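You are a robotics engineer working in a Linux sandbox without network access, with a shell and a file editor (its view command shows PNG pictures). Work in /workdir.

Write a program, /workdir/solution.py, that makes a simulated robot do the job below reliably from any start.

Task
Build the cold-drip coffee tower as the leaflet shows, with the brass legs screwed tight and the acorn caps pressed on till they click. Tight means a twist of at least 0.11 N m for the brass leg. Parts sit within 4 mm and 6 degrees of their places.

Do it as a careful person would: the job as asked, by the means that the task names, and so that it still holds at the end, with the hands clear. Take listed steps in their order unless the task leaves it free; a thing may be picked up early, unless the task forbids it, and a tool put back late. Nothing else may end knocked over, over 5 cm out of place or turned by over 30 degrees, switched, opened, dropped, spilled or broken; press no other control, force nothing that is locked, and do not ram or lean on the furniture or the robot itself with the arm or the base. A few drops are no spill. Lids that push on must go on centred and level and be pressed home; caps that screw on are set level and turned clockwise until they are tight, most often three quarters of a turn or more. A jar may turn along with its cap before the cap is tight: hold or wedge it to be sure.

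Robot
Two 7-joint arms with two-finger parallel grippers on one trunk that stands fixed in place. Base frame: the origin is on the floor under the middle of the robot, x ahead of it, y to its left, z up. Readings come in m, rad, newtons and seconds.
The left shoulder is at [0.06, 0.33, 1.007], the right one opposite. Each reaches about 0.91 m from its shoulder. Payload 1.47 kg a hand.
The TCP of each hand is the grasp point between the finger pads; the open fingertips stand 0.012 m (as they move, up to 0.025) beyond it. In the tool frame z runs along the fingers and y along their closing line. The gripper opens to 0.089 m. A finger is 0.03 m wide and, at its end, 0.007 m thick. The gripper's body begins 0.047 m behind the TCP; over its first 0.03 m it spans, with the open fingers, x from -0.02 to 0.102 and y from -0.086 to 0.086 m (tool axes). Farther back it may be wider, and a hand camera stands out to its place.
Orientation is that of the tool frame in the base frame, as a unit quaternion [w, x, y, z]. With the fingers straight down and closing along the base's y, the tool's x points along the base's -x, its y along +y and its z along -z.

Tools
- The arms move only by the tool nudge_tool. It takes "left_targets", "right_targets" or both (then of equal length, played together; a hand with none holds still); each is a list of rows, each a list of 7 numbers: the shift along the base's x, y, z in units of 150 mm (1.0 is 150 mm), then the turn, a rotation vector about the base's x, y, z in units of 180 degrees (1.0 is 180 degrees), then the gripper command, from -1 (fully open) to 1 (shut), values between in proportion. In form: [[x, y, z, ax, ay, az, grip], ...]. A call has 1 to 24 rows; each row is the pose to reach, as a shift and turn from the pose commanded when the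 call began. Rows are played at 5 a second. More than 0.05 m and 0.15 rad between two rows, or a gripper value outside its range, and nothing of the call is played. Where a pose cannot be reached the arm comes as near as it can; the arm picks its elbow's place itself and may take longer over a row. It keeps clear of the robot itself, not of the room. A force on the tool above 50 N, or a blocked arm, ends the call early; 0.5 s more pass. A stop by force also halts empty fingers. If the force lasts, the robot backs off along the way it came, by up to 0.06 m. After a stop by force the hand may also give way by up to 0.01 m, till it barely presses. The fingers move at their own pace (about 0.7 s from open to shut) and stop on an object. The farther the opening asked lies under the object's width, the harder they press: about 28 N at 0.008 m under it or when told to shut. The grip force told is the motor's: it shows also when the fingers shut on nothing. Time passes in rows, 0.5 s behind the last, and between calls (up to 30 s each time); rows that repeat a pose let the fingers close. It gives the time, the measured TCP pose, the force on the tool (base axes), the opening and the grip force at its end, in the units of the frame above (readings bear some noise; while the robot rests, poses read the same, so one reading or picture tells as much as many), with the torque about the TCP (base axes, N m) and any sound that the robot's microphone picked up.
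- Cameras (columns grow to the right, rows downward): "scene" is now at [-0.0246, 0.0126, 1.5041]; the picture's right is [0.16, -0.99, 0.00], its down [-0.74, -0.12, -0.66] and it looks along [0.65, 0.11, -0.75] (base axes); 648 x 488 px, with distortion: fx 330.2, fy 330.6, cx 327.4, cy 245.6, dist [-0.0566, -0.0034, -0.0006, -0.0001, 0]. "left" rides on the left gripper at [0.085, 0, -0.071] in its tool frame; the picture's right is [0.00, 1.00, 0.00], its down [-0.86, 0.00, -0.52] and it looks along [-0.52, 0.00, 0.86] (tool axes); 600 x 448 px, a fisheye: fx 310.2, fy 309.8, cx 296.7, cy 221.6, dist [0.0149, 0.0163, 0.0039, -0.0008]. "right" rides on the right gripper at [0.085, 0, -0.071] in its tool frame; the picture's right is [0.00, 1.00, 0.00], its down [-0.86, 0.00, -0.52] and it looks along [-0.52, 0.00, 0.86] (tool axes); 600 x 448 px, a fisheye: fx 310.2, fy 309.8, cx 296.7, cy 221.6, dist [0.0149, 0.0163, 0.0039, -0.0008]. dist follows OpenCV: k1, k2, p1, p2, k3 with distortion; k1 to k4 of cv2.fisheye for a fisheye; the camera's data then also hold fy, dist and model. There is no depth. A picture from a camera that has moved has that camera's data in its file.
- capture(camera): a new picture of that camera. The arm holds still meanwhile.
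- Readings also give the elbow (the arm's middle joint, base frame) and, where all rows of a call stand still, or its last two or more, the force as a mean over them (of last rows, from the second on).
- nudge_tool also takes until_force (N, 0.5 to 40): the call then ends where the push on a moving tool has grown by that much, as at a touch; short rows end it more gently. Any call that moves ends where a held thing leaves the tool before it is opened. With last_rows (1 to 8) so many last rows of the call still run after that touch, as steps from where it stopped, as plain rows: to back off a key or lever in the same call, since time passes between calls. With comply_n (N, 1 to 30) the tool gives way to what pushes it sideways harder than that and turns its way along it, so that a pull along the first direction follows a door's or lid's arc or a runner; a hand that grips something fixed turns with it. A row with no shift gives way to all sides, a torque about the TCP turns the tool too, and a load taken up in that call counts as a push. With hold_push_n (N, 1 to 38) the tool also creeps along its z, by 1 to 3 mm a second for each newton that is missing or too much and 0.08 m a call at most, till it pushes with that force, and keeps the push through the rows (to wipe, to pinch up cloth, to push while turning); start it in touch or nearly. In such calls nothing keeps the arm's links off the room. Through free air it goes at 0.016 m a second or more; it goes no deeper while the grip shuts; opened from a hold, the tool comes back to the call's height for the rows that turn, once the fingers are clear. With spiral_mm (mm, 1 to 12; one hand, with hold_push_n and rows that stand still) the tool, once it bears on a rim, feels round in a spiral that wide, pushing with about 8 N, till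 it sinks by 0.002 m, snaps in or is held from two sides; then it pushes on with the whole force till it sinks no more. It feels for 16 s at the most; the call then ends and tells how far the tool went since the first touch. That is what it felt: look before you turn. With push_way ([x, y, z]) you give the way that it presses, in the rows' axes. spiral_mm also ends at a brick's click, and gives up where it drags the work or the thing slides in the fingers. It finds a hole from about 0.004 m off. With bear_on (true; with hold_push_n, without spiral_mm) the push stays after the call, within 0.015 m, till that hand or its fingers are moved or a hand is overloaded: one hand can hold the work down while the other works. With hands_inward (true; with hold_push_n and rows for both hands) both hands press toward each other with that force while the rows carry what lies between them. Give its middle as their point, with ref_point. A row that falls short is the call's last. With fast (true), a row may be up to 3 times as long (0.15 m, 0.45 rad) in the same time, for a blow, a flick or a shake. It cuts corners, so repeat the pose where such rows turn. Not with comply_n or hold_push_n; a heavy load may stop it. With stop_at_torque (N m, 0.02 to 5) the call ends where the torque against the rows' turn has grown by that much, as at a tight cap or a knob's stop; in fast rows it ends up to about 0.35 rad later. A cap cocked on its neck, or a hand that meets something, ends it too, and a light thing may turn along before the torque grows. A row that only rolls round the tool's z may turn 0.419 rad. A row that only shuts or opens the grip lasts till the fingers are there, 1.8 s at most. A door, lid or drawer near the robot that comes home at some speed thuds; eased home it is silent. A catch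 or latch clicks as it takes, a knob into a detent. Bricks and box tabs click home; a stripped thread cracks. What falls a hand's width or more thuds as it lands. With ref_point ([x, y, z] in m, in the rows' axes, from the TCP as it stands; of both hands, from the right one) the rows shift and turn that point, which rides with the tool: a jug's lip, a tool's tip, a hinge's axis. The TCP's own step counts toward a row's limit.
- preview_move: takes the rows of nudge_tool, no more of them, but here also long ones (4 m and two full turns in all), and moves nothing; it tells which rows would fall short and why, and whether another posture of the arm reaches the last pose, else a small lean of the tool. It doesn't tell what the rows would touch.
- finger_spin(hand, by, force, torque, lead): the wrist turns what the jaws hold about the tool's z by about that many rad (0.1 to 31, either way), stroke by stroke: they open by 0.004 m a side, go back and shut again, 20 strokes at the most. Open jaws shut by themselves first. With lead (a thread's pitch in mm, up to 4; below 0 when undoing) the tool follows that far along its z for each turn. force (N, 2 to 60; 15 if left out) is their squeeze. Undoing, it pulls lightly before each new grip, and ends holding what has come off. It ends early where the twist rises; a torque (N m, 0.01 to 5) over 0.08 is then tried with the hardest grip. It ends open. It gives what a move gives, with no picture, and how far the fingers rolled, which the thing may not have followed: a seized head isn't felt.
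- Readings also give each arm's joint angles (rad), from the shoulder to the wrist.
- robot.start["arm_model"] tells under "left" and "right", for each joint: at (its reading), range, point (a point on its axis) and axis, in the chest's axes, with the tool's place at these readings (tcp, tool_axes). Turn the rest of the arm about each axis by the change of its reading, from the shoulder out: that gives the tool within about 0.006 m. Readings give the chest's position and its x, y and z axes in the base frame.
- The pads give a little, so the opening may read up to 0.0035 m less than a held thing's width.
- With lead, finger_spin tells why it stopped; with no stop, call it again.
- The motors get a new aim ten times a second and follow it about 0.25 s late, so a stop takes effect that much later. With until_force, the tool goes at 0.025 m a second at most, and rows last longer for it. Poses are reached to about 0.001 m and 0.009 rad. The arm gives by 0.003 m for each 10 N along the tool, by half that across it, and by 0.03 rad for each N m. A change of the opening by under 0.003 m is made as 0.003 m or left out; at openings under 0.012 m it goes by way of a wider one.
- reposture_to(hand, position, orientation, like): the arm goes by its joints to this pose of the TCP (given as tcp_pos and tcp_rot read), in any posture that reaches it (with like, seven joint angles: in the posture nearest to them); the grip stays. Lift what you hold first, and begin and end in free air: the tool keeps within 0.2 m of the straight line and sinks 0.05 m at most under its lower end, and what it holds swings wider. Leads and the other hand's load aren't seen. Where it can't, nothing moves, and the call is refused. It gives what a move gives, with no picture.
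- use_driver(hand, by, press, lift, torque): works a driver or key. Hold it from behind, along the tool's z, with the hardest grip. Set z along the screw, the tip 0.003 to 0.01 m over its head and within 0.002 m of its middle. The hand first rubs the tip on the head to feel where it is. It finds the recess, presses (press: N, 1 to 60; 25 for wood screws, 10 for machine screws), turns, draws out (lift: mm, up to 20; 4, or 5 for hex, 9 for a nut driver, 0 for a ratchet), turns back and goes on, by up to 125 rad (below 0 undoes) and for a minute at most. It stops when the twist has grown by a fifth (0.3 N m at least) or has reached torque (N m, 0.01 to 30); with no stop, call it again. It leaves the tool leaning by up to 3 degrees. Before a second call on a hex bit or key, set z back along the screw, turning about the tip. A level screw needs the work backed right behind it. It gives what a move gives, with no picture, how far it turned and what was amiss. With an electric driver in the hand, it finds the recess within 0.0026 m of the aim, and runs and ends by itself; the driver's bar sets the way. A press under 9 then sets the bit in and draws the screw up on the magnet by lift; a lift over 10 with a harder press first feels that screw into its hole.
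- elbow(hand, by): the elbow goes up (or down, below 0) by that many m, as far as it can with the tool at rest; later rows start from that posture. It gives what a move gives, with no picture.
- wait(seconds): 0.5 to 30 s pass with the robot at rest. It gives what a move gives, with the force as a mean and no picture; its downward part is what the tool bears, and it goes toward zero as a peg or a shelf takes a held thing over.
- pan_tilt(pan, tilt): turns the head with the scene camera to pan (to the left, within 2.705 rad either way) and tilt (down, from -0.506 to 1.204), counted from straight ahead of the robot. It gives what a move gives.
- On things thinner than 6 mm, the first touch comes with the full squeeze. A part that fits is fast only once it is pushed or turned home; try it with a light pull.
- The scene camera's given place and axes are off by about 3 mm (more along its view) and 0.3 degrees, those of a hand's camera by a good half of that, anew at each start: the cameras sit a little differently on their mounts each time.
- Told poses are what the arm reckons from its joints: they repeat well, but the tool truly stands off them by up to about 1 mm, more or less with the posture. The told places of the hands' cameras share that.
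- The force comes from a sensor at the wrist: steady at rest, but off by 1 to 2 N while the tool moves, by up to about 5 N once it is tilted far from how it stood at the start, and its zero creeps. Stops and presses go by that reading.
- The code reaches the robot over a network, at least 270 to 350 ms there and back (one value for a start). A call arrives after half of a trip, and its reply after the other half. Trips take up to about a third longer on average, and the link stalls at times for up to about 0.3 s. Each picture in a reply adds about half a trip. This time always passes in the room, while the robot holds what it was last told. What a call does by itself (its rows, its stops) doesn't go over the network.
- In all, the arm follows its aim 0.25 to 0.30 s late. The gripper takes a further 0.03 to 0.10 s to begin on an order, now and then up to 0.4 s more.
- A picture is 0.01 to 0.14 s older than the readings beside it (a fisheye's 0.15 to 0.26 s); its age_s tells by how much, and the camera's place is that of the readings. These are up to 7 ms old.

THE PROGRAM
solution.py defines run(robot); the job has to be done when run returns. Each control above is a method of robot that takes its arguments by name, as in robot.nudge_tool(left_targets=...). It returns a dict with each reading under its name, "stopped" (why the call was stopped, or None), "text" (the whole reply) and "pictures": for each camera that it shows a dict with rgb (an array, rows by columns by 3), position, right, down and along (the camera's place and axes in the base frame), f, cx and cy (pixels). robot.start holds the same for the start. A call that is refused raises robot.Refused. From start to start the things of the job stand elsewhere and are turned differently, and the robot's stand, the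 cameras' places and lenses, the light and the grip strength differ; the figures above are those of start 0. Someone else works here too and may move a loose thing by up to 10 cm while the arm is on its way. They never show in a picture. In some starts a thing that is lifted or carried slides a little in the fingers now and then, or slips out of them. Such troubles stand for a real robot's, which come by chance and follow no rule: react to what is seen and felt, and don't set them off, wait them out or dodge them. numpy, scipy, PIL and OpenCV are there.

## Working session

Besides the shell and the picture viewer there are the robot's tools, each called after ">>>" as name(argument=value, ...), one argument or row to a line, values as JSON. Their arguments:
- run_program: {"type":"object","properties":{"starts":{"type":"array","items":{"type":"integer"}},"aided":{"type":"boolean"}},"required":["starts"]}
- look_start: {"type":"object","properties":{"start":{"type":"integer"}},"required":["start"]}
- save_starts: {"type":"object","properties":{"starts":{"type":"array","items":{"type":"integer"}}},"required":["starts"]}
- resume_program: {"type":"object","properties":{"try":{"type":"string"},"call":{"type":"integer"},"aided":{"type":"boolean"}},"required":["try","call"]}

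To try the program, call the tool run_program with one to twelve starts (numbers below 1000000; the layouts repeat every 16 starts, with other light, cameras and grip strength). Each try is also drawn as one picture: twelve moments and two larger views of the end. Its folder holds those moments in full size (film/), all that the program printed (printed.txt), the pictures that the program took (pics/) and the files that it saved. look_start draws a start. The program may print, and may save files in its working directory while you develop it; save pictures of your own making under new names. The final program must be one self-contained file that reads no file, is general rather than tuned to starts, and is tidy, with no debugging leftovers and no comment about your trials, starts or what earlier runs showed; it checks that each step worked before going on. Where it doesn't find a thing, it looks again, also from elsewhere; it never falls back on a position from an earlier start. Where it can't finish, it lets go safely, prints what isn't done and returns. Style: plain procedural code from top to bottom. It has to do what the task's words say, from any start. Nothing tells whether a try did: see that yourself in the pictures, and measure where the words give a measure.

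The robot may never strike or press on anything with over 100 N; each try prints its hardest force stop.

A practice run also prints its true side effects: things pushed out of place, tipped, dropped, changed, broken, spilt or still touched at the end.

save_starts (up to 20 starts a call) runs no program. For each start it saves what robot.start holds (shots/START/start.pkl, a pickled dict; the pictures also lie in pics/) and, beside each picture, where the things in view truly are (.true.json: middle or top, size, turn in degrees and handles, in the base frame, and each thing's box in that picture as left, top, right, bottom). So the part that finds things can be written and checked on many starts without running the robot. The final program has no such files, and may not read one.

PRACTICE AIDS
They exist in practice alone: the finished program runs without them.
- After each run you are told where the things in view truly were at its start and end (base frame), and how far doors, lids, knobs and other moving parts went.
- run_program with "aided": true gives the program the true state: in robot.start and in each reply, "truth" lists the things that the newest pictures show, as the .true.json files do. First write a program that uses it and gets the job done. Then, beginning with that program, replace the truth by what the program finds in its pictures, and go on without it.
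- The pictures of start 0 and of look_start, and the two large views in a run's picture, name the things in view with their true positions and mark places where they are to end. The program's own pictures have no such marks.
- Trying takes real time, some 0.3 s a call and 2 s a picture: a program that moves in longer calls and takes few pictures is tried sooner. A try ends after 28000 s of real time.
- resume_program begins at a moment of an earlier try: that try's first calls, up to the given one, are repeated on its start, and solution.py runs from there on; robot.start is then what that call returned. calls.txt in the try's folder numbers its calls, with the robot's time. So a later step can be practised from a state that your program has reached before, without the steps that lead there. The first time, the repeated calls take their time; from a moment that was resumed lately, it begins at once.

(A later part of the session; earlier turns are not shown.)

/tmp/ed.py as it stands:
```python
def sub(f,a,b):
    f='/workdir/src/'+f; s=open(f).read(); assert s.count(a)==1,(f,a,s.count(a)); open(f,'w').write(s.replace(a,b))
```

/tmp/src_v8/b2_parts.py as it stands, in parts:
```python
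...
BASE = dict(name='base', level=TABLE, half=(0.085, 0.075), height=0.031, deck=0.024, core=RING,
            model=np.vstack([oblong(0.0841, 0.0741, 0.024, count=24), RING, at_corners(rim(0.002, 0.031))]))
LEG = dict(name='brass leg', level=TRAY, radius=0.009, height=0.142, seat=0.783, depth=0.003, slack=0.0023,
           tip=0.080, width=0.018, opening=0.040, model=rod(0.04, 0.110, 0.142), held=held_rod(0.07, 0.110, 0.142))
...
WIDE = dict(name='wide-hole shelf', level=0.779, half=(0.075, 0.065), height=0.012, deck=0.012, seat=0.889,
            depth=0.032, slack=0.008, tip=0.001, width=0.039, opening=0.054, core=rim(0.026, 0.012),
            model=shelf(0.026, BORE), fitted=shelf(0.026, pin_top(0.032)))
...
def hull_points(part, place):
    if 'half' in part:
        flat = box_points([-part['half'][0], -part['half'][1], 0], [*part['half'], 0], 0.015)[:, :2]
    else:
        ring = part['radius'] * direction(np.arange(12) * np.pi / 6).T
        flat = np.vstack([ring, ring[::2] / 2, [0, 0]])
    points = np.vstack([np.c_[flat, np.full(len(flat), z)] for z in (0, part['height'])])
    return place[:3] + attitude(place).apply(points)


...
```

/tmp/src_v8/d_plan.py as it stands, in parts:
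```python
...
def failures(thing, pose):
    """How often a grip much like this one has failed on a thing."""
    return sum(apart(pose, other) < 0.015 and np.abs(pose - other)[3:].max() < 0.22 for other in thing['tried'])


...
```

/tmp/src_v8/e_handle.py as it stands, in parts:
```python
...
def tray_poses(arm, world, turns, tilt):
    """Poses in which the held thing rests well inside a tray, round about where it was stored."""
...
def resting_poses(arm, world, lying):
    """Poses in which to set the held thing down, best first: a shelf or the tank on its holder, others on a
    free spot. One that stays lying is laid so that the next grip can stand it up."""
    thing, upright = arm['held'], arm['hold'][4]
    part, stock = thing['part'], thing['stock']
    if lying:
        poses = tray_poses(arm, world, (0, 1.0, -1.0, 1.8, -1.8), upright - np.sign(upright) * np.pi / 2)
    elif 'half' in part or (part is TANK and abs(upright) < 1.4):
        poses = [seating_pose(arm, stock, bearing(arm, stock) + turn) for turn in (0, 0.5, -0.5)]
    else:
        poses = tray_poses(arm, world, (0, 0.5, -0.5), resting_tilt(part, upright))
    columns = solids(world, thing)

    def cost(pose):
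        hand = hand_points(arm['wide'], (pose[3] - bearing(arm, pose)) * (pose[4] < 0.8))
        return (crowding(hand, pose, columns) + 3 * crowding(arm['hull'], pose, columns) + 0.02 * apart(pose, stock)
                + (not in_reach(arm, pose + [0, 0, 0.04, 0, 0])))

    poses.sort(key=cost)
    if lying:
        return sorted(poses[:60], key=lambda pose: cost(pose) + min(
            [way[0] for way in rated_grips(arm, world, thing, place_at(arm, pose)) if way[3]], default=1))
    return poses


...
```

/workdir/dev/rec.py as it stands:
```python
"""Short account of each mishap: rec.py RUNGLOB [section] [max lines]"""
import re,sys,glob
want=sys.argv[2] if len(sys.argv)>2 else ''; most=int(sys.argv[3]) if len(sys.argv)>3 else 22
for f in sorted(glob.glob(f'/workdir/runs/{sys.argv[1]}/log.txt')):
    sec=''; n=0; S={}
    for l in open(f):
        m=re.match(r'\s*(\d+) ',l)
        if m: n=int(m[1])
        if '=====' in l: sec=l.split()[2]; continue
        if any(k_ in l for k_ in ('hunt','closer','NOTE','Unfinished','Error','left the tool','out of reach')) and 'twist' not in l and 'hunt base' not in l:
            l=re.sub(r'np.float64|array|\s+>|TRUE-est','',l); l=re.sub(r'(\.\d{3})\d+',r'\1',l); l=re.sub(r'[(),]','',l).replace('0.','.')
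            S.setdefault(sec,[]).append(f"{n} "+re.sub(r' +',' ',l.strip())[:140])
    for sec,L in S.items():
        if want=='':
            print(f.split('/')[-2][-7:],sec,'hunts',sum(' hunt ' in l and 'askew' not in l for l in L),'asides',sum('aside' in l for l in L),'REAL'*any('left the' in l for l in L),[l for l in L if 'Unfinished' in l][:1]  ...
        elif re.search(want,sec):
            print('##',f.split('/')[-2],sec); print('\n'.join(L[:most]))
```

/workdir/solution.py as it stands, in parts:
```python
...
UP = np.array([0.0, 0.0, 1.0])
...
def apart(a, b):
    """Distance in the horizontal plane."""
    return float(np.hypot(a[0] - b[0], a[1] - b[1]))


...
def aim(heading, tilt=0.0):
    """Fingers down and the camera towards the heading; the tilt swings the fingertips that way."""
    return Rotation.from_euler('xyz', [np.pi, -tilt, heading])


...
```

View /workdir/v/a.png

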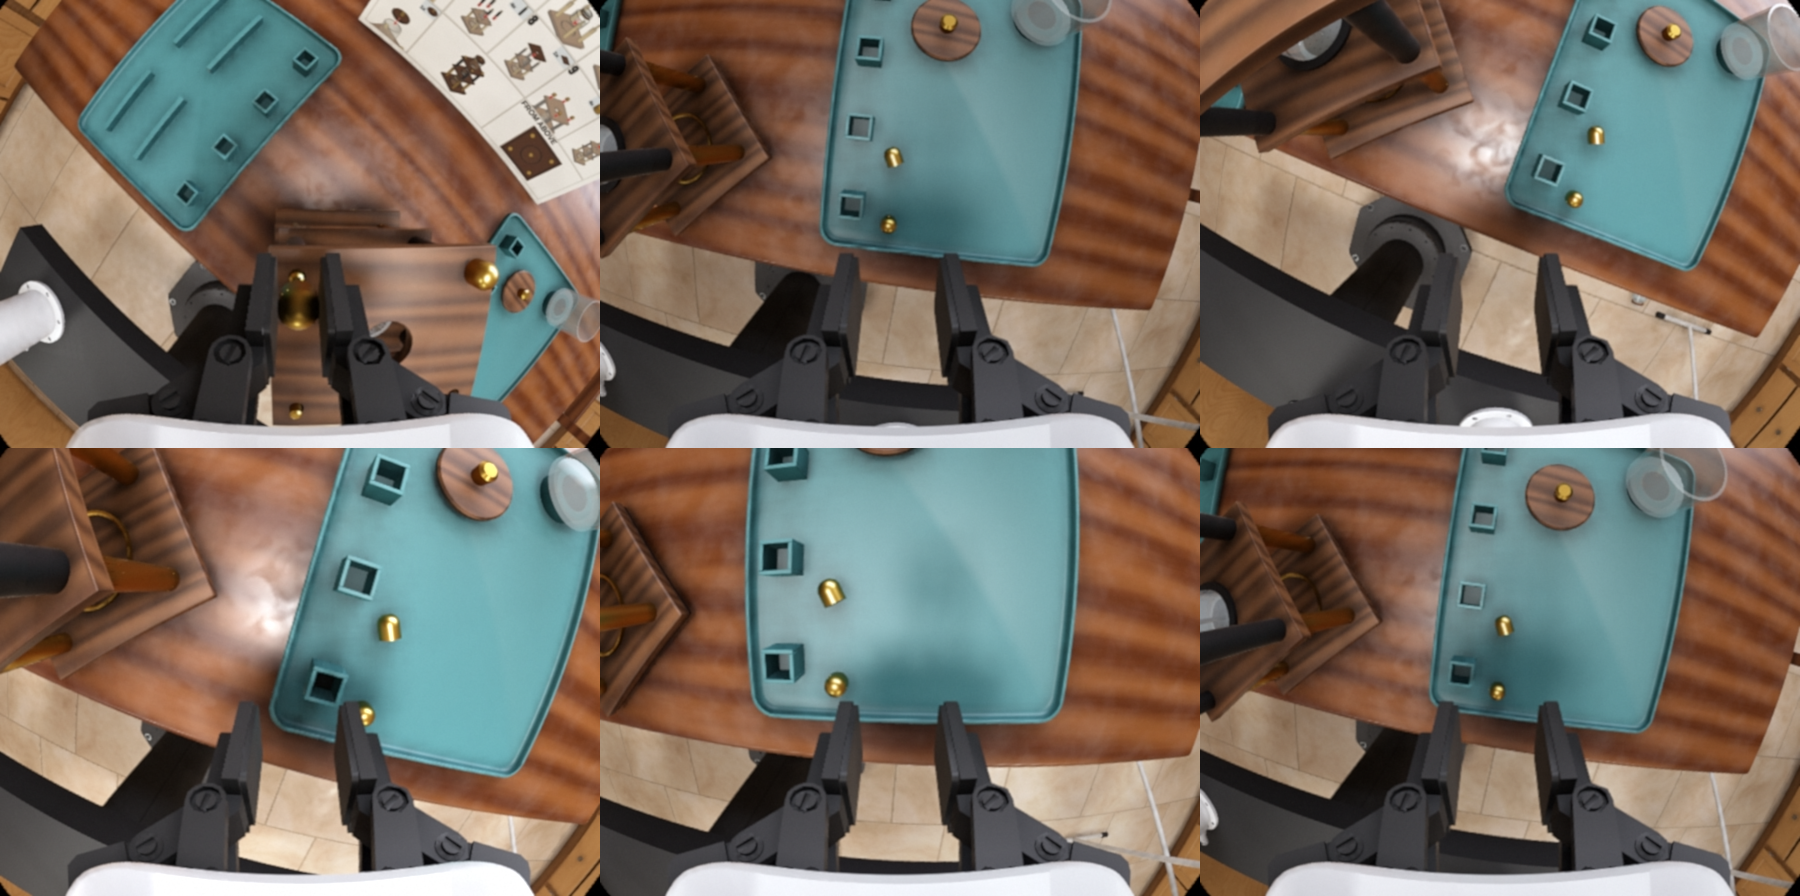

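```bash
cd /workdir && python3 dev/rec.py 041_start68 'leg2' 80 | cut -c1-200; python3 dev/rec.py 041_start71 'cap4' 50 | cut -c1-200;  python3 dev/rec.py 041_start65 'set_lid' 50 | cut -c1-200; python3 dev/rec.py 041_start67 'set_filter' 14 | cut -c1-200
```

```text
## 041_start68 leg2
120 120 464.5 l 726.6 309.0 906.3 F[.3 .2 .2] Tz.0 gap.0 J67 [1.3 -.0] row 8 left hand: the held thing left the tool
125 hunt brass leg .261 [.634 .349 .761 . ]
125 hunt askew .712 [.664 .321 .800] .3 -.4 -.2 tilt 90 est 89
129 closer [.72 [-. -. 1.] 89] .4 -.3 -.8 tilt 90 est 89
129 NOTE askew [.119 [.646 .322 .819 -.056 .0] .018 np.False_ .119 [.681 .32 .819 -.056 .0] .018 False]
138 NOTE aside [ .670 .347 .787 -1.801 .009 ] True
140 NOTE down [ .270 .136 3.474]
140 NOTE aside [ .716 .345 .787 -1.001 .009 ] True
143 NOTE down [ .649 .045 3.374]
143 NOTE aside [ .556 .345 .787 -1.001 .009 ] True
146 NOTE down [-.258 .241 3.774]
146 NOTE aside [.636 .313 .787 .998 .009 ] True
149 NOTE down [ .498 -.583 3.974]
149 NOTE aside [ .685 .528 .787 -1.521 .009 ] True
153 NOTE down [-.117 .753 21.874]
159 hunt brass leg .367 [.703 .477 .761 . ]
159 hunt askew .653 [.690 .511 .774] .2 -.0 2.7 tilt 84 est 85
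163 closer [.71 [ 1. -21. -7.] 47] -.6 21.1 1.2 tilt 84 est 47
163 NOTE askew [.203 [.69 .537 .802 1.61 -.3] .018 np.True_ .227 [.69 .534 .8 1.61 -.15] .018 np.True_]
172 hunt brass leg .347 [.669 .534 .761 . ]
172 hunt askew .64 [.690 .510 .773] .7 .1 3.2 tilt 84 est 85
176 closer [.66 [1. . 5.] 83] -.6 -.1 -2.0 tilt 84 est 83
176 NOTE askew [.238 [.691 .537 .802 1.601 -.3] .018 np.True_ .268 [.691 .534 .801 1.601 -.15] .018 np.True_]
185 NOTE aside [.747 .318 .860 .498 1.145] False
190 NOTE down [ .383 -.084 -2.569]
199 hunt brass leg .730 [.767 .328 .761 . ]
199 hunt askew .724 [.767 .327 .830] -.3 .7 1.5 tilt 0 est 1
199 hunt askew .437 [.822 .331 .819] -15.3 -25.5 12.9 tilt 0 est 24
199 hunt askew .431 [.719 .439 .794] 47.3 -111.7 37.9 tilt 0 est 101
218 hunt brass leg .330 [ .604 -.016 .779 . ]
218 hunt askew .710 [ .585 -.051 .783 ] -.5 -.8 1.0 tilt 96 est 95
222 closer [.59 [-2. -. 4.] 98] 1.3 -.7 -3.2 tilt 96 est 98
222 NOTE askew [.131 [.577 -.065 .805 1.086 -.15] .018 np.False_ .132 [.575 -.068 .803 -2.055 .0] .018 np.False_]
231 NOTE aside [ .669 .341 .789 -1.801 -.294] True
234 NOTE down [ .252 .141 33.651]
234 NOTE aside [ .559 .339 .789 -1.001 -.294] True
237 NOTE down [-.747 -.202 33.151]
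237 NOTE aside [ .719 .339 .789 -1.001 -.294] True
240 NOTE down [ .857 -.199 32.751]
240 NOTE aside [ .639 .318 .789 .998 -.294] True
244 NOTE down [ .19 .272 33.051]
244 NOTE aside [ .685 .521 .789 -1.521 -.294] True
248 NOTE down [-.135 .321 2.651]
254 hunt brass leg .396 [.671 .534 .755 . ]
254 hunt askew .630 [.684 .51 .771] .4 1.0 5.8 tilt 84 est 87
258 closer [.7 [1. 1. 8.] 85] -.2 -.1 -1.8 tilt 84 est 85
258 NOTE askew [.105 [.684 .541 .802 1.617 -.45] .018 np.True_ .157 [.684 .537 .802 1.617 -.3] .018 np.True_]
267 NOTE aside [ .746 .329 .862 -.001 1.024] False
272 NOTE down [-.090 .319 .660]
279 hunt brass leg .766 [.767 .329 .761 . ]
299 NOTE pushed [-.1 -.1 2.9]
301 NOTE not home
306 NOTE slid 5.877
## 041_start71 cap4
470 NOTE dropped acorn cap .18 [ .595 -.079 .904]
475 hunt acorn cap .849 [ .595 -.089 .761 . ]
475 NOTE askew [.03 [.596 -.089 .788 .0 .0] .017 np.True_ .035 [.596 -.089 .788 3.142 .0] .017 np.True_]
484 hunt acorn cap .786 [ .595 -.088 .761 . ]
484 NOTE askew [.035 [.596 -.089 .788 3.142 .0] .017 np.True_ .038 [.596 -.089 .788 -.393 .0] .017 np.True_]
495 hunt acorn cap .863 [ .596 -.088 .761 . ]
495 NOTE askew [.037 [.596 -.089 .788 -.393 .0] .017 np.True_ .04 [.596 -.089 .788 2.749 .0] .017 np.True_]
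504 hunt acorn cap .812 [ .595 -.088 .761 . ]
504 NOTE askew [.041 [.596 -.089 .788 2.749 .0] .017 np.True_ .044 [.59 -.089 .791 .0 .25] .017 np.True_]
515 hunt acorn cap .806 [ .596 -.089 .761 . ]
515 NOTE askew [.043 [.59 -.089 .791 .0 .25] .017 np.True_ .054 [.602 -.092 .791 2.749 .25] .017 np.True_]
524 hunt acorn cap .804 [ .596 -.088 .761 . ]
524 NOTE askew [.053 [.602 -.091 .791 2.749 .25] .017 np.True_ .061 [.602 -.089 .791 3.142 .25] .017 np.True_]
536 NOTE aside [ .557 -.169 .794 .312 .25 ] False
540 NOTE down [-.221 .041 .1 ]
545 hunt acorn cap .880 [ .562 -.167 .761 . ]
## 041_start65 set_lid
946 NOTE dropped lid .39 [ .685 -.098 1.09 ]
951 hunt lid .519 [ .700 -.060 .755 . ]
951 hunt askew .835 [ .699 -.061 .770] -.7 -.4 1.3 tilt 148 est 149
955 closer [.69 [ . -. 1.] 149] -1.0 -.1 .6 tilt 148 est 149
955 NOTE askew [.082 [.701 -.064 .785 -1.28 -.3] .074 np.True_ .088 [.701 -.066 .786 -1.28 -.45] .074 np.True_]
959 959 2684.0 r 701.1 -64.9 1029.5 F[-1.8 .7 -.3] Tz.07 gap87.6 J67 [1.7 1.4] ['right hand out of reach approached as far as the arm can: row 2
959 Unfinished: the right arm was stopped: out of reach
963 NOTE askew [.132 [.704 -.071 .785 1.864 .7] .074 np.False_ .143 [.703 -.067 .785 -1.278 -.45] .074 np.True_]
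974 NOTE aside [ .616 -.343 .811 -.024 -.308] True
978 NOTE down [.533 .526 .402]
983 hunt lid .272 [ .578 -.374 .761 . ]
983 hunt askew .356 [ .600 -.216 .818 ] 7.3 -128.8 -21.0 tilt 90 est 141
983 hunt askew .317 [ .591 -.367 .791] 16.8 22.0 5.2 tilt 90 est 153
983 hunt askew .309 [ .508 -.346 .764] 10.0 1.5 32.1 tilt 90 est 34
985 hunt lid .287 [ .546 -.182 .755 . ]
985 hunt askew .404 [ .658 -.174 .794] -5.6 -17.3 2.5 tilt 90 est 131
985 hunt askew .355 [ .559 -.172 .788] 48.4 -172.9 8.8 tilt 90 est 41
985 hunt askew .341 [ .692 -.149 .786] -84.0 -195.2 1.4 tilt 90 est 41
987 hunt lid .26 [ .576 -.380 .755 . ]
987 hunt askew .463 [ .618 -.174 .786] -1.2 -17.9 1.6 tilt 90 est 130
991 closer [.35 [ -3. -37. 3.] 168] -7.7 -133.7 8.1 tilt 90 est 168
991 hunt askew .452 [ .814 -.341 .804] -206.4 -4.0 -7.4 tilt 90 est 147
995 closer [.35 [ 24. 11. -14.] 42] -23.8 -15.2 6.2 tilt 90 est 42
995 hunt askew .425 [ .586 -.169 .775] 22.0 -175.2 21.3 tilt 90 est 131
999 closer [.24 [ 29. -22. 44.] 152] -6.6 -152.8 -22.2 tilt 90 est 152
1001 hunt lid .319 [ .801 -.149 .761 . ]
1001 hunt askew .577 [ .878 -.269 .772] -27.6 -76.0 24.5 tilt 90 est 56
1005 closer [.22 [ 2. -24. -5.] 127] -29.7 -52.0 29.6 tilt 90 est 127
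1005 hunt askew .492 [ .769 -.624 .777] -161.0 279.2 19.6 tilt 90 est 42
1009 closer [.2 [-33. 14. -23.] 154] -128.0 265.7 42.3 tilt 90 est 154
1009 hunt askew .452 [ .565 -.184 .792] 42.8 -16.6 4.4 tilt 90 est 130
1014 closer [.33 [-2. 1. -37.] 161] 62.6 -161.6 41.2 tilt 90 est 161
1014 Unfinished: the lid cannot be found
## 041_start67 set_filter
283 hunt stem filter .831 [ .557 -.241 .761 . ]
295 NOTE dropped stem filter .42 [ .551 -.090 1.005]
300 hunt stem filter .338 [ .445 -.107 .755 . ]
300 hunt askew .504 [ .464 -.107 .792] 62.6 96.7 -14.8 tilt 116 est 36
304 closer [.46 [ 7. -7. -15.] 48] 55.7 103.7 .7 tilt 116 est 48
304 hunt askew .446 [ .527 -.009 .775] -.5 -1.9 2.1 tilt 116 est 116
308 closer [.61 [ . -. 5.] 116] -.8 -1.7 -3.0 tilt 116 est 116
308 NOTE askew [.234 [.493 -.042 .789 .755 .7] .013 np.False_ .41 [.496 -.04 .789 .755 .5] .013 np.False_]
318 hunt stem filter .359 [ .448 -.104 .761 . ]
318 hunt askew .621 [ .628 -.084 .802 ] -101.8 73.7 -24.0 tilt 116 est 34
322 closer [.31 [32. 16. -4.] 43] -134.0 57.4 -19.6 tilt 116 est 43
322 hunt askew .526 [ .462 -.087 .801] 64.9 76.5 -23.4 tilt 116 est 38
326 closer [.41 [ -2. -25. -17.] 21] 66.7 101.3 -6.0 tilt 116 est 21
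326 hunt askew .486 [ .462 -.125 .781] 64.7 114.4 -3.3 tilt 116 est 50
```

```bash
cd /workdir && cat > /tmp/e1.py <<'E'
exec(open('/tmp/ed.py').read())
sub('b2_parts.py', """    points = np.vstack([np.c_[flat, np.full(len(flat), z)] for z in (0, part['height'])])
""", """    levels = np.linspace(0, part['height'], 2 + int(part['height'] / 0.025))
    points = np.vstack([np.c_[flat, np.full(len(flat), z)] for z in levels])
""")
sub('d_plan.py', """    return sum(apart(pose, other) < 0.015 and np.abs(pose - other)[3:].max() < 0.22 for other in thing['tried'])
""", """    return sum(apart(pose, other) < 0.015 and (aim(*pose[3:]).inv() * aim(*other[3:]) * flip).magnitude() < 0.22
               for other in thing['tried'] for flip in Rotation.from_rotvec([0 * UP, np.pi * UP]))
""")
sub('e_handle.py', """        poses = tray_poses(arm, world, (0, 1.0, -1.0, 1.8, -1.8), upright - np.sign(upright) * np.pi / 2)
""", """        lean = np.sign(upright) * part.get('leans', (np.pi / 2,))[0]
        poses = tray_poses(arm, world, (0, 1.0, -1.0, 1.8, -1.8), upright - lean)
""")
E
python3 /tmp/e1.py && python3 - <<'E'
import sys; sys.path.insert(0,'dev')
exec(open('dev/vt.py').read())
t={'tried':[np.array([.5,0,.8,0,0.25])]}
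for p in ([.5,0,.8,0,.25],[.5,0,.8,np.pi,-.25],[.5,0,.8,np.pi,.25],[.5,0,.8,.4,.25],[.5,0,.8,.2,.25],[.5,0,.8,0,.1]):
    print(p, failures(t,np.array(p)))
print(len(hull_points(LEG,np.array([0,0,0,0.]))), len(hull_points(BASE,np.array([0,0,0,0.]))), len(hull_points(WIDE,np.array([0,0,0,0.]))))
import scipy; print(scipy.__version__)
E
python3 dev/final.py; grep -n "dbg\|TRUTH\|DEV" solution.py | head; python3 -m pyflakes solution.py 2>/dev/null | head; awk 'length>120' solution.py | wc -l
```

```text
[0.5, 0, 0.8, 0, 0.25] 1
[0.5, 0, 0.8, 3.141592653589793, -0.25] 1
[0.5, 0, 0.8, 3.141592653589793, 0.25] 0
[0.5, 0, 0.8, 0.4, 0.25] 0
[0.5, 0, 0.8, 0.2, 0.25] 1
[0.5, 0, 0.8, 0, 0.1] 1
133 936 480
1.16.1
1676 lines
0
```

>>> run_program(
  starts=[98,99,100,101,102,103,104,105,106,107,108,109],
)

```text
start 98: the program ran to its end; ended at 1439 s after 552 calls; force stops 0; side effects: none; picture: runs/042_start98/film.png
truly, at the start (base frame, m): coffee tower base middle [0.702, 0.135, 0.77], turned 109.0 degrees; wide-hole shelf middle [0.552, 0.44, 0.785], turned -83.0 degrees; narrow-hole shelf middle [0.715, 0.462, 0.785], turned -83.0 degrees; black post middle [0.529, -0.04, 0.819], turned -92.0 degrees; black post middle [0.609, -0.042, 0.819], turned -92.0 degrees; black post middle [0.689, -0.045, 0.819], turned -92.0 degrees; black post middle [0.769, -0.047, 0.819], turned -92.0 degrees; cold brew carafe middle [0.528, -0.218, 0.801], turned -92.0 degrees; grounds cup middle [0.638, -0.231, 0.795], turned -92.0 degrees; stem filter middle [0.586, -0.144, 0.802], turned -92.0 degrees; drip tank middle [0.758, -0.222, 0.811], turned -92.0 degrees; drip tank lid middle [0.724, -0.12, 0.777], turned -92.0 degrees; brass leg middle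 [0.532, 0.301, 0.832], turned -83.0 degrees; brass leg middle [0.611, 0.311, 0.832], turned -83.0 degrees; brass leg middle [0.691, 0.321, 0.832], turned -83.0 degrees; brass leg middle [0.77, 0.332, 0.832], turned -83.0 degrees
truly, at the end (base frame, m): coffee tower base middle [0.557, 0.118, 0.77], turned 113.0 degrees; wide-hole shelf middle [0.557, 0.117, 0.895], turned 114.0 degrees; narrow-hole shelf middle [0.557, 0.118, 1.002], turned 113.0 degrees; black post middle [0.536, 0.045, 0.959], turned 6.0 degrees; black post middle [0.49, 0.152, 0.959], turned -60.0 degrees; black post middle [0.624, 0.083, 0.959], turned -80.0 degrees; black post middle [0.579, 0.19, 0.959], turned -68.0 degrees; cold brew carafe middle [0.557, 0.117, 0.819], turned 5.0 degrees; grounds cup middle [0.557, 0.117, 0.913], turned -60.0 degrees; stem filter middle [0.556, 0.118, 0.924], turned -68.0 degrees; drip tank middle [0.558, 0.119, 1.034], turned -59.0 degrees; drip tank lid middle [0.558, 0.119, 1.093], turned -67.0 degrees; brass leg middle [0.624, 0.083, 0.85], turned -99.0 degrees; brass leg middle [0.536, 0.045, 0.85], turned -109.0 degrees; brass leg middle [0.578, 0.19, 0.85], turned -92.0 degrees; brass leg middle [0.49, 0.152, 0.85], turned -101.0 degrees
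The tower is built.

start 99: the program ran to its end; ended at 1467 s after 543 calls; force stops 0; side effects: none; picture: runs/042_start99/film.png
truly, at the start (base frame, m): coffee tower base middle [0.658, 0.083, 0.77], turned -6.0 degrees; wide-hole shelf middle [0.531, 0.413, 0.785], turned -87.0 degrees; narrow-hole shelf middle [0.695, 0.422, 0.785], turned -87.0 degrees; black post middle [0.479, -0.117, 0.819], turned -83.0 degrees; black post middle [0.559, -0.108, 0.819], turned -83.0 degrees; black post middle [0.638, -0.098, 0.819], turned -83.0 degrees; black post middle [0.718, -0.088, 0.819], turned -83.0 degrees; cold brew carafe middle [0.506, -0.293, 0.801], turned -83.0 degrees; grounds cup middle [0.617, -0.29, 0.795], turned -83.0 degrees; stem filter middle [0.552, -0.211, 0.802], turned -83.0 degrees; drip tank middle [0.734, -0.262, 0.811], turned -83.0 degrees; drip tank lid middle [0.685, -0.166, 0.777], turned -83.0 degrees; brass leg middle [0.501, 0.275, 0.832], turned -87.0 degrees; brass leg middle [0.58, 0.28, 0.832], turned -87.0 degrees; brass leg middle [0.66, 0.284, 0.832], turned -87.0 degrees; brass leg middle [0.74, 0.289, 0.832], turned -87.0 degrees
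truly, at the end (base frame, m): coffee tower base middle [0.542, 0.076, 0.77], turned -4.0 degrees; wide-hole shelf middle [0.542, 0.076, 0.895], turned 176.0 degrees; narrow-hole shelf middle [0.543, 0.077, 1.002], turned 176.0 degrees; black post middle [0.481, 0.033, 0.959], turned -68.0 degrees; black post middle [0.488, 0.128, 0.959], turned -60.0 degrees; black post middle [0.597, 0.024, 0.959], turned -61.0 degrees; black post middle [0.604, 0.12, 0.959], turned -64.0 degrees; cold brew carafe middle [0.543, 0.077, 0.819], turned -93.0 degrees; grounds cup middle [0.542, 0.076, 0.913], turned -47.0 degrees; stem filter middle [0.542, 0.077, 0.924], turned -56.0 degrees; drip tank middle [0.542, 0.078, 1.034], turned -48.0 degrees; drip tank lid middle [0.542, 0.078, 1.093], turned -95.0 degrees; brass leg middle [0.597, 0.024, 0.85], turned -106.0 degrees; brass leg middle [0.604, 0.12, 0.85], turned -99.0 degrees; brass leg middle [0.481, 0.033, 0.85], turned -116.0 degrees; brass leg middle [0.488, 0.128, 0.85], turned -105.0 degrees
The tower is built.

start 100: the program ran to its end; ended at 1479 s after 561 calls; force stops 0; side effects: none; picture: runs/042_start100/film.png
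truly, at the start (base frame, m): coffee tower base middle [0.702, 0.07, 0.77], turned 11.0 degrees; wide-hole shelf middle [0.611, 0.45, 0.785], turned -92.0 degrees; narrow-hole shelf middle [0.775, 0.443, 0.785], turned -92.0 degrees; black post middle [0.574, -0.12, 0.819], turned -86.0 degrees; black post middle [0.654, -0.114, 0.819], turned -86.0 degrees; black post middle [0.734, -0.108, 0.819], turned -86.0 degrees; black post middle [0.814, -0.103, 0.819], turned -86.0 degrees; cold brew carafe middle [0.592, -0.297, 0.801], turned -86.0 degrees; grounds cup middle [0.702, -0.299, 0.795], turned -86.0 degrees; stem filter middle [0.641, -0.217, 0.802], turned -86.0 degrees; drip tank middle [0.821, -0.278, 0.811], turned -86.0 degrees; drip tank lid middle [0.777, -0.18, 0.777], turned -86.0 degrees; brass leg middle [0.567, 0.316, 0.832], turned -92.0 degrees; brass leg middle [0.647, 0.312, 0.832], turned -92.0 degrees; brass leg middle [0.727, 0.309, 0.832], turned -92.0 degrees; brass leg middle [0.807, 0.306, 0.832], turned -92.0 degrees
truly, at the end (base frame, m): coffee tower base middle [0.607, 0.047, 0.77], turned 11.0 degrees; wide-hole shelf middle [0.608, 0.046, 0.895], turned -169.0 degrees; narrow-hole shelf middle [0.606, 0.047, 1.002], turned -169.0 degrees; black post middle [0.559, -0.011, 0.959], turned -76.0 degrees; black post middle [0.541, 0.083, 0.959], turned -65.0 degrees; black post middle [0.673, 0.01, 0.959], turned -75.0 degrees; black post middle [0.655, 0.105, 0.959], turned -67.0 degrees; cold brew carafe middle [0.607, 0.047, 0.819], turned -78.0 degrees; grounds cup middle [0.607, 0.046, 0.913], turned -54.0 degrees; stem filter middle [0.607, 0.046, 0.924], turned -63.0 degrees; drip tank middle [0.607, 0.048, 1.034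], turned -55.0 degrees; drip tank lid middle [0.607, 0.048, 1.093], turned -65.0 degrees; brass leg middle [0.673, 0.01, 0.85], turned -112.0 degrees; brass leg middle [0.655, 0.105, 0.85], turned -104.0 degrees; brass leg middle [0.559, -0.011, 0.85], turned -124.0 degrees; brass leg middle [0.541, 0.083, 0.85], turned -110.0 degrees
The tower is built.

start 101: the program ran to its end; ended at 1475 s after 546 calls; force stops 0; side effects: none; picture: runs/042_start101/film.png
truly, at the start (base frame, m): coffee tower base middle [0.633, 0.114, 0.77], turned -146.0 degrees; wide-hole shelf middle [0.525, 0.456, 0.785], turned -89.0 degrees; narrow-hole shelf middle [0.689, 0.459, 0.785], turned -89.0 degrees; black post middle [0.469, -0.092, 0.819], turned -84.0 degrees; black post middle [0.549, -0.083, 0.819], turned -84.0 degrees; black post middle [0.628, -0.074, 0.819], turned -84.0 degrees; black post middle [0.708, -0.065, 0.819], turned -84.0 degrees; cold brew carafe middle [0.493, -0.268, 0.801], turned -84.0 degrees; grounds cup middle [0.604, -0.266, 0.795], turned -84.0 degrees; stem filter middle [0.54, -0.186, 0.802], turned -84.0 degrees; drip tank middle [0.722, -0.24, 0.811], turned -84.0 degrees; drip tank lid middle [0.674, -0.144, 0.777], turned -84.0 degrees; brass leg middle [0.49, 0.32, 0.832], turned -89.0 degrees; brass leg middle [0.57, 0.321, 0.832], turned -89.0 degrees; brass leg middle [0.65, 0.323, 0.832], turned -89.0 degrees; brass leg middle [0.73, 0.324, 0.832], turned -89.0 degrees
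truly, at the end (base frame, m): coffee tower base middle [0.521, 0.116, 0.77], turned -145.0 degrees; wide-hole shelf middle [0.521, 0.115, 0.895], turned -145.0 degrees; narrow-hole shelf middle [0.521, 0.115, 1.002], turned -145.0 degrees; black post middle [0.502, 0.043, 0.959], turned -74.0 degrees; black post middle [0.446, 0.122, 0.959], turned -73.0 degrees; black post middle [0.597, 0.11, 0.959], turned -69.0 degrees; black post middle [0.541, 0.189, 0.959], turned -60.0 degrees; cold brew carafe middle [0.521, 0.116, 0.819], turned -60.0 degrees; grounds cup middle [0.521, 0.115, 0.913], turned -46.0 degrees; stem filter middle [0.521, 0.115, 0.924], turned -57.0 degrees; drip tank middle [0.522, 0.115, 1.034], turned -48.0 degrees; drip tank lid middle [0.522, 0.115, 1.093], turned -57.0 degrees; brass leg middle [0.596, 0.11, 0.85], turned -103.0 degrees; brass leg middle [0.501, 0.043, 0.85], turned -114.0 degrees; brass leg middle [0.541, 0.189, 0.85], turned -98.0 degrees; brass leg middle [0.446, 0.122, 0.85], turned -110.0 degrees
The tower is built.

start 102: the program ran to its end; ended at 1439 s after 543 calls; force stops 0; side effects: none; picture: runs/042_start102/film.png
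truly, at the start (base frame, m): coffee tower base middle [0.662, 0.001, 0.77], turned 127.0 degrees; wide-hole shelf middle [0.492, 0.349, 0.785], turned -90.0 degrees; narrow-hole shelf middle [0.656, 0.35, 0.785], turned -90.0 degrees; black post middle [0.479, -0.214, 0.819], turned -88.0 degrees; black post middle [0.559, -0.211, 0.819], turned -88.0 degrees; black post middle [0.638, -0.207, 0.819], turned -88.0 degrees; black post middle [0.718, -0.204, 0.819], turned -88.0 degrees; cold brew carafe middle [0.491, -0.392, 0.801], turned -88.0 degrees; grounds cup middle [0.602, -0.397, 0.795], turned -88.0 degrees; stem filter middle [0.543, -0.313, 0.802], turned -88.0 degrees; drip tank middle [0.721, -0.379, 0.811], turned -88.0 degrees; drip tank lid middle [0.68, -0.28, 0.777], turned -88.0 degrees; brass leg middle [0.454, 0.212, 0.832], turned -90.0 degrees; brass leg middle [0.534, 0.213, 0.832], turned -90.0 degrees; brass leg middle [0.614, 0.213, 0.832], turned -90.0 degrees; brass leg middle [0.694, 0.214, 0.832], turned -90.0 degrees
truly, at the end (base frame, m): coffee tower base middle [0.513, -0.003, 0.77], turned 131.0 degrees; wide-hole shelf middle [0.513, -0.003, 0.895], turned 130.0 degrees; narrow-hole shelf middle [0.513, -0.003, 1.002], turned -49.0 degrees; black post middle [0.44, 0.01, 0.959], turned -73.0 degrees; black post middle [0.515, -0.078, 0.959], turned -98.0 degrees; black post middle [0.512, 0.072, 0.959], turned -47.0 degrees; black post middle [0.587, -0.016, 0.959], turned -69.0 degrees; cold brew carafe middle [0.514, -0.004, 0.819], turned 50.0 degrees; grounds cup middle [0.514, -0.003, 0.913], turned -45.0 degrees; stem filter middle [0.513, -0.004, 0.924], turned -54.0 degrees; drip tank middle [0.514, -0.003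, 1.034], turned -43.0 degrees; drip tank lid middle [0.514, -0.002, 1.093], turned -55.0 degrees; brass leg middle [0.588, -0.016, 0.85], turned -104.0 degrees; brass leg middle [0.515, -0.079, 0.85], turned -115.0 degrees; brass leg middle [0.512, 0.072, 0.85], turned -106.0 degrees; brass leg middle [0.439, 0.009, 0.85], turned -117.0 degrees
The tower is built.

start 103: the program ran to its end; ended at 1521 s after 582 calls; force stops 0; side effects: none; picture: runs/042_start103/film.png
truly, at the start (base frame, m): coffee tower base middle [0.597, 0.105, 0.77], turned -146.0 degrees; wide-hole shelf middle [0.51, 0.446, 0.785], turned -79.0 degrees; narrow-hole shelf middle [0.671, 0.477, 0.785], turned -79.0 degrees; black post middle [0.474, -0.1, 0.819], turned -89.0 degrees; black post middle [0.554, -0.099, 0.819], turned -89.0 degrees; black post middle [0.634, -0.099, 0.819], turned -89.0 degrees; black post middle [0.714, -0.098, 0.819], turned -89.0 degrees; cold brew carafe middle [0.481, -0.278, 0.801], turned -89.0 degrees; grounds cup middle [0.591, -0.287, 0.795], turned -89.0 degrees; stem filter middle [0.535, -0.202, 0.802], turned -89.0 degrees; drip tank middle [0.711, -0.273, 0.811], turned -89.0 degrees; drip tank lid middle [0.673, -0.172, 0.777], turned -89.0 degrees; brass leg middle [0.498, 0.305, 0.832], turned -79.0 degrees; brass leg middle [0.577, 0.32, 0.832], turned -79.0 degrees; brass leg middle [0.655, 0.336, 0.832], turned -79.0 degrees; brass leg middle [0.734, 0.351, 0.832], turned -79.0 degrees
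truly, at the end (base frame, m): coffee tower base middle [0.538, 0.096, 0.77], turned -146.0 degrees; wide-hole shelf middle [0.539, 0.095, 0.895], turned -146.0 degrees; narrow-hole shelf middle [0.537, 0.096, 1.002], turned -146.0 degrees; black post middle [0.516, 0.024, 0.959], turned -81.0 degrees; black post middle [0.463, 0.103, 0.959], turned -79.0 degrees; black post middle [0.613, 0.088, 0.959], turned -73.0 degrees; black post middle [0.56, 0.168, 0.959], turned -61.0 degrees; cold brew carafe middle [0.539, 0.096, 0.819], turned -72.0 degrees; grounds cup middle [0.538, 0.096, 0.913], turned -52.0 degrees; stem filter middle [0.538, 0.096, 0.924], turned -63.0 degrees; drip tank middle [0.538, 0.096, 1.034], turned -52.0 degrees; drip tank lid middle [0.538, 0.096, 1.093], turned -63.0 degrees; brass leg middle [0.613, 0.088, 0.85], turned -99.0 degrees; brass leg middle [0.516, 0.024, 0.85], turned -111.0 degrees; brass leg middle [0.559, 0.168, 0.85], turned -95.0 degrees; brass leg middle [0.463, 0.103, 0.85], turned -107.0 degrees
The tower is built.

start 104: the program ran to its end; ended at 1417 s after 546 calls; force stops 0; side effects: none; picture: runs/042_start104/film.png
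truly, at the start (base frame, m): coffee tower base middle [0.71, 0.077, 0.77], turned 26.0 degrees; wide-hole shelf middle [0.605, 0.396, 0.785], turned -84.0 degrees; narrow-hole shelf middle [0.768, 0.413, 0.785], turned -84.0 degrees; black post middle [0.567, -0.158, 0.819], turned -87.0 degrees; black post middle [0.647, -0.153, 0.819], turned -87.0 degrees; black post middle [0.727, -0.148, 0.819], turned -87.0 degrees; black post middle [0.807, -0.144, 0.819], turned -87.0 degrees; cold brew carafe middle [0.583, -0.335, 0.801], turned -87.0 degrees; grounds cup middle [0.693, -0.339, 0.795], turned -87.0 degrees; stem filter middle [0.665, -0.255, 0.802], turned -128.0 degrees; drip tank middle [0.812, -0.319, 0.811], turned -87.0 degrees; drip tank lid middle [0.769, -0.22, 0.777], turned -87.0 degrees; brass leg middle [0.581, 0.257, 0.832], turned -84.0 degrees; brass leg middle [0.66, 0.265, 0.832], turned -84.0 degrees; brass leg middle [0.74, 0.273, 0.832], turned -84.0 degrees; brass leg middle [0.819, 0.281, 0.832], turned -84.0 degrees
truly, at the end (base frame, m): coffee tower base middle [0.6, 0.042, 0.77], turned 29.0 degrees; wide-hole shelf middle [0.6, 0.042, 0.895], turned 29.0 degrees; narrow-hole shelf middle [0.601, 0.042, 1.002], turned -151.0 degrees; black post middle [0.573, -0.028, 0.959], turned -75.0 degrees; black post middle [0.526, 0.056, 0.959], turned -75.0 degrees; black post middle [0.674, 0.027, 0.959], turned -73.0 degrees; black post middle [0.628, 0.112, 0.959], turned -68.0 degrees; cold brew carafe middle [0.6, 0.041, 0.819], turned -47.0 degrees; grounds cup middle [0.601, 0.042, 0.913], turned -40.0 degrees; stem filter middle [0.601, 0.042, 0.924], turned -107.0 degrees; drip tank middle [0.601, 0.042, 1.034], turned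 -53.0 degrees; drip tank lid middle [0.601, 0.042, 1.093], turned -61.0 degrees; brass leg middle [0.674, 0.028, 0.85], turned -101.0 degrees; brass leg middle [0.572, -0.028, 0.85], turned -110.0 degrees; brass leg middle [0.628, 0.112, 0.85], turned -97.0 degrees; brass leg middle [0.526, 0.056, 0.85], turned -107.0 degrees
The tower is built.

start 105: the program ran to its end; ended at 1431 s after 542 calls; force stops 0; side effects: none; picture: runs/042_start105/film.png
truly, at the start (base frame, m): coffee tower base middle [0.605, 0.107, 0.77], turned -111.0 degrees; wide-hole shelf middle [0.495, 0.433, 0.785], turned -92.0 degrees; narrow-hole shelf middle [0.659, 0.428, 0.785], turned -92.0 degrees; black post middle [0.465, -0.112, 0.819], turned -87.0 degrees; black post middle [0.545, -0.108, 0.819], turned -87.0 degrees; black post middle [0.625, -0.104, 0.819], turned -87.0 degrees; black post middle [0.705, -0.1, 0.819], turned -87.0 degrees; cold brew carafe middle [0.479, -0.289, 0.801], turned -87.0 degrees; grounds cup middle [0.589, -0.294, 0.795], turned -87.0 degrees; stem filter middle [0.551, -0.166, 0.802], turned 85.0 degrees; drip tank middle [0.709, -0.275, 0.811], turned -87.0 degrees; drip tank lid middle [0.667, -0.176, 0.777], turned -87.0 degrees; brass leg middle [0.453, 0.298, 0.832], turned -92.0 degrees; brass leg middle [0.533, 0.295, 0.832], turned -92.0 degrees; brass leg middle [0.612, 0.293, 0.832], turned -92.0 degrees; brass leg middle [0.692, 0.29, 0.832], turned -92.0 degrees
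truly, at the end (base frame, m): coffee tower base middle [0.507, 0.085, 0.77], turned -110.0 degrees; wide-hole shelf middle [0.507, 0.085, 0.895], turned 70.0 degrees; narrow-hole shelf middle [0.508, 0.085, 1.002], turned 70.0 degrees; black post middle [0.443, 0.046, 0.959], turned -71.0 degrees; black post middle [0.533, 0.014, 0.959], turned -86.0 degrees; black post middle [0.481, 0.156, 0.959], turned -83.0 degrees; black post middle [0.572, 0.124, 0.959], turned -65.0 degrees; cold brew carafe middle [0.508, 0.085, 0.819], turned -27.0 degrees; grounds cup middle [0.507, 0.085, 0.913], turned -52.0 degrees; stem filter middle [0.507, 0.085, 0.924], turned 75.0 degrees; drip tank middle [0.508, 0.085, 1.034], turned -49.0 degrees; drip tank lid middle [0.508, 0.085, 1.093], turned -65.0 degrees; brass leg middle [0.533, 0.014, 0.85], turned -116.0 degrees; brass leg middle [0.572, 0.124, 0.85], turned -105.0 degrees; brass leg middle [0.443, 0.047, 0.85], turned -122.0 degrees; brass leg middle [0.481, 0.156, 0.85], turned -111.0 degrees
The tower is built.

start 106: the program ran to its end; ended at 1479 s after 562 calls; force stops 0; side effects: none; picture: runs/042_start106/film.png
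truly, at the start (base frame, m): coffee tower base middle [0.583, 0.004, 0.77], turned 49.0 degrees; wide-hole shelf middle [0.494, 0.368, 0.785], turned -92.0 degrees; narrow-hole shelf middle [0.658, 0.362, 0.785], turned -92.0 degrees; black post middle [0.48, -0.2, 0.819], turned -84.0 degrees; black post middle [0.56, -0.192, 0.819], turned -84.0 degrees; black post middle [0.639, -0.185, 0.819], turned -84.0 degrees; black post middle [0.719, -0.177, 0.819], turned -84.0 degrees; cold brew carafe middle [0.503, -0.377, 0.801], turned -84.0 degrees; grounds cup middle [0.613, -0.376, 0.795], turned -84.0 degrees; stem filter middle [0.55, -0.296, 0.802], turned -84.0 degrees; drip tank middle [0.731, -0.351, 0.811], turned -84.0 degrees; drip tank lid middle [0.684, -0.255, 0.777], turned -84.0 degrees; brass leg middle [0.451, 0.234, 0.832], turned -92.0 degrees; brass leg middle [0.531, 0.231, 0.832], turned -92.0 degrees; brass leg middle [0.611, 0.228, 0.832], turned -92.0 degrees; brass leg middle [0.691, 0.225, 0.832], turned -92.0 degrees
truly, at the end (base frame, m): coffee tower base middle [0.519, 0.013, 0.77], turned 49.0 degrees; wide-hole shelf middle [0.518, 0.013, 0.895], turned -131.0 degrees; narrow-hole shelf middle [0.518, 0.013, 1.002], turned -131.0 degrees; black post middle [0.444, 0.001, 0.959], turned -60.0 degrees; black post middle [0.517, -0.062, 0.959], turned -58.0 degrees; black post middle [0.521, 0.088, 0.959], turned -56.0 degrees; black post middle [0.593, 0.025, 0.959], turned -64.0 degrees; cold brew carafe middle [0.519, 0.013, 0.819], turned -30.0 degrees; grounds cup middle [0.518, 0.013, 0.913], turned -42.0 degrees; stem filter middle [0.518, 0.013, 0.924], turned -51.0 degrees; drip tank middle [0.519, 0.014, 1.034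], turned -46.0 degrees; drip tank lid middle [0.52, 0.015, 1.093], turned -57.0 degrees; brass leg middle [0.593, 0.025, 0.85], turned -107.0 degrees; brass leg middle [0.517, -0.062, 0.85], turned -114.0 degrees; brass leg middle [0.521, 0.088, 0.85], turned -107.0 degrees; brass leg middle [0.444, 0.001, 0.85], turned -118.0 degrees
The tower is built.

start 107: the program ran to its end; ended at 1475 s after 556 calls; force stops 0; side effects: none; picture: runs/042_start107/film.png
truly, at the start (base frame, m): coffee tower base middle [0.662, 0.045, 0.77], turned 83.0 degrees; wide-hole shelf middle [0.585, 0.401, 0.785], turned -95.0 degrees; narrow-hole shelf middle [0.748, 0.386, 0.785], turned -95.0 degrees; black post middle [0.529, -0.175, 0.819], turned -85.0 degrees; black post middle [0.609, -0.168, 0.819], turned -85.0 degrees; black post middle [0.689, -0.161, 0.819], turned -85.0 degrees; black post middle [0.768, -0.154, 0.819], turned -85.0 degrees; cold brew carafe middle [0.55, -0.351, 0.801], turned -85.0 degrees; grounds cup middle [0.66, -0.352, 0.795], turned -85.0 degrees; stem filter middle [0.598, -0.271, 0.802], turned -85.0 degrees; drip tank middle [0.779, -0.328, 0.811], turned -85.0 degrees; drip tank lid middle [0.733, -0.231, 0.777], turned -85.0 degrees; brass leg middle [0.535, 0.269, 0.832], turned -95.0 degrees; brass leg middle [0.614, 0.262, 0.832], turned -95.0 degrees; brass leg middle [0.694, 0.254, 0.832], turned -95.0 degrees; brass leg middle [0.774, 0.247, 0.832], turned -95.0 degrees
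truly, at the end (base frame, m): coffee tower base middle [0.568, 0.043, 0.77], turned 85.0 degrees; wide-hole shelf middle [0.568, 0.043, 0.895], turned 85.0 degrees; narrow-hole shelf middle [0.569, 0.043, 1.002], turned 85.0 degrees; black post middle [0.515, -0.01, 0.959], turned -69.0 degrees; black post middle [0.611, -0.019, 0.959], turned -72.0 degrees; black post middle [0.526, 0.105, 0.959], turned -57.0 degrees; black post middle [0.622, 0.097, 0.959], turned -61.0 degrees; cold brew carafe middle [0.569, 0.043, 0.819], turned -1.0 degrees; grounds cup middle [0.569, 0.042, 0.913], turned -47.0 degrees; stem filter middle [0.568, 0.042, 0.924], turned -56.0 degrees; drip tank middle [0.569, 0.042, 1.034], turned -49.0 degrees; drip tank lid middle [0.569, 0.041, 1.093], turned -57.0 degrees; brass leg middle [0.611, -0.019, 0.85], turned -114.0 degrees; brass leg middle [0.621, 0.097, 0.85], turned -104.0 degrees; brass leg middle [0.515, -0.01, 0.85], turned -124.0 degrees; brass leg middle [0.526, 0.105, 0.85], turned -102.0 degrees
The tower is built.

start 108: the program ran to its end; ended at 1419 s after 531 calls; force stops 0; side effects: none; picture: runs/042_start108/film.png
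truly, at the start (base frame, m): coffee tower base middle [0.628, -0.018, 0.77], turned -163.0 degrees; wide-hole shelf middle [0.518, 0.331, 0.785], turned -86.0 degrees; narrow-hole shelf middle [0.682, 0.341, 0.785], turned -86.0 degrees; black post middle [0.479, -0.18, 0.819], turned -92.0 degrees; black post middle [0.559, -0.182, 0.819], turned -92.0 degrees; black post middle [0.639, -0.184, 0.819], turned -92.0 degrees; black post middle [0.719, -0.186, 0.819], turned -92.0 degrees; cold brew carafe middle [0.479, -0.358, 0.801], turned -92.0 degrees; grounds cup middle [0.589, -0.371, 0.795], turned -92.0 degrees; stem filter middle [0.536, -0.283, 0.802], turned -92.0 degrees; drip tank middle [0.709, -0.361, 0.811], turned -92.0 degrees; drip tank lid middle [0.675, -0.259, 0.777], turned -92.0 degrees; brass leg middle [0.489, 0.193, 0.832], turned -86.0 degrees; brass leg middle [0.569, 0.198, 0.832], turned -86.0 degrees; brass leg middle [0.649, 0.203, 0.832], turned -86.0 degrees; brass leg middle [0.729, 0.208, 0.832], turned -86.0 degrees
truly, at the end (base frame, m): coffee tower base middle [0.537, 0.007, 0.77], turned -165.0 degrees; wide-hole shelf middle [0.537, 0.007, 0.895], turned 15.0 degrees; narrow-hole shelf middle [0.537, 0.008, 1.002], turned 16.0 degrees; black post middle [0.494, -0.055, 0.959], turned -79.0 degrees; black post middle [0.468, 0.038, 0.959], turned -89.0 degrees; black post middle [0.606, -0.024, 0.959], turned -88.0 degrees; black post middle [0.58, 0.069, 0.959], turned -66.0 degrees; cold brew carafe middle [0.537, 0.007, 0.819], turned -75.0 degrees; grounds cup middle [0.537, 0.007, 0.913], turned -52.0 degrees; stem filter middle [0.537, 0.008, 0.924], turned -63.0 degrees; drip tank middle [0.539, 0.008,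 1.034], turned -54.0 degrees; drip tank lid middle [0.539, 0.008, 1.093], turned -63.0 degrees; brass leg middle [0.605, -0.024, 0.85], turned -100.0 degrees; brass leg middle [0.58, 0.069, 0.85], turned -99.0 degrees; brass leg middle [0.494, -0.055, 0.85], turned -115.0 degrees; brass leg middle [0.468, 0.038, 0.85], turned -109.0 degrees
The tower is built.

start 109: the program ran to its end; ended at 1270 s after 443 calls; force stops 0; side effects: none; picture: runs/042_start109/film.png
truly, at the start (base frame, m): coffee tower base middle [0.652, 0.204, 0.77], turned -148.0 degrees; wide-hole shelf middle [0.593, 0.526, 0.785], turned -90.0 degrees; narrow-hole shelf middle [0.757, 0.526, 0.785], turned -90.0 degrees; black post middle [0.525, 0.01, 0.819], turned -90.0 degrees; black post middle [0.605, 0.01, 0.819], turned -90.0 degrees; black post middle [0.685, 0.01, 0.819], turned -90.0 degrees; black post middle [0.765, 0.01, 0.819], turned -90.0 degrees; cold brew carafe middle [0.53, -0.168, 0.801], turned -90.0 degrees; grounds cup middle [0.64, -0.178, 0.795], turned -90.0 degrees; stem filter middle [0.585, -0.092, 0.802], turned -90.0 degrees; drip tank middle [0.76, -0.165, 0.811], turned -90.0 degrees; drip tank lid middle [0.723, -0.064, 0.777], turned -90.0 degrees; brass leg middle [0.555, 0.39, 0.832], turned -90.0 degrees; brass leg middle [0.635, 0.39, 0.832], turned -90.0 degrees; brass leg middle [0.715, 0.39, 0.832], turned -90.0 degrees; brass leg middle [0.795, 0.39, 0.832], turned -90.0 degrees
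truly, at the end (base frame, m): coffee tower base middle [0.561, 0.177, 0.77], turned -146.0 degrees; wide-hole shelf middle [0.561, 0.177, 0.895], turned -146.0 degrees; narrow-hole shelf middle [0.561, 0.177, 1.002], turned -146.0 degrees; black post middle [0.54, 0.105, 0.959], turned -85.0 degrees; black post middle [0.486, 0.184, 0.959], turned -72.0 degrees; black post middle [0.636, 0.17, 0.959], turned -77.0 degrees; black post middle [0.582, 0.25, 0.959], turned -68.0 degrees; cold brew carafe middle [0.561, 0.178, 0.819], turned -75.0 degrees; grounds cup middle [0.561, 0.177, 0.913], turned -59.0 degrees; stem filter middle [0.562, 0.176, 0.924], turned -66.0 degrees; drip tank middle [0.76, -0.165, 0.811], turned -90.0 degrees; drip tank lid middle [0.723, -0.064, 0.777], turned -90.0 degrees; brass leg middle [0.636, 0.17, 0.85], turned -113.0 degrees; brass leg middle [0.54, 0.105, 0.85], turned -115.0 degrees; brass leg middle [0.582, 0.249, 0.85], turned -94.0 degrees; brass leg middle [0.486, 0.185, 0.85], turned -106.0 degrees
Stopped: there is no room for the hand at the acorn cap.
Not done: press caps, set tank, set lid
```

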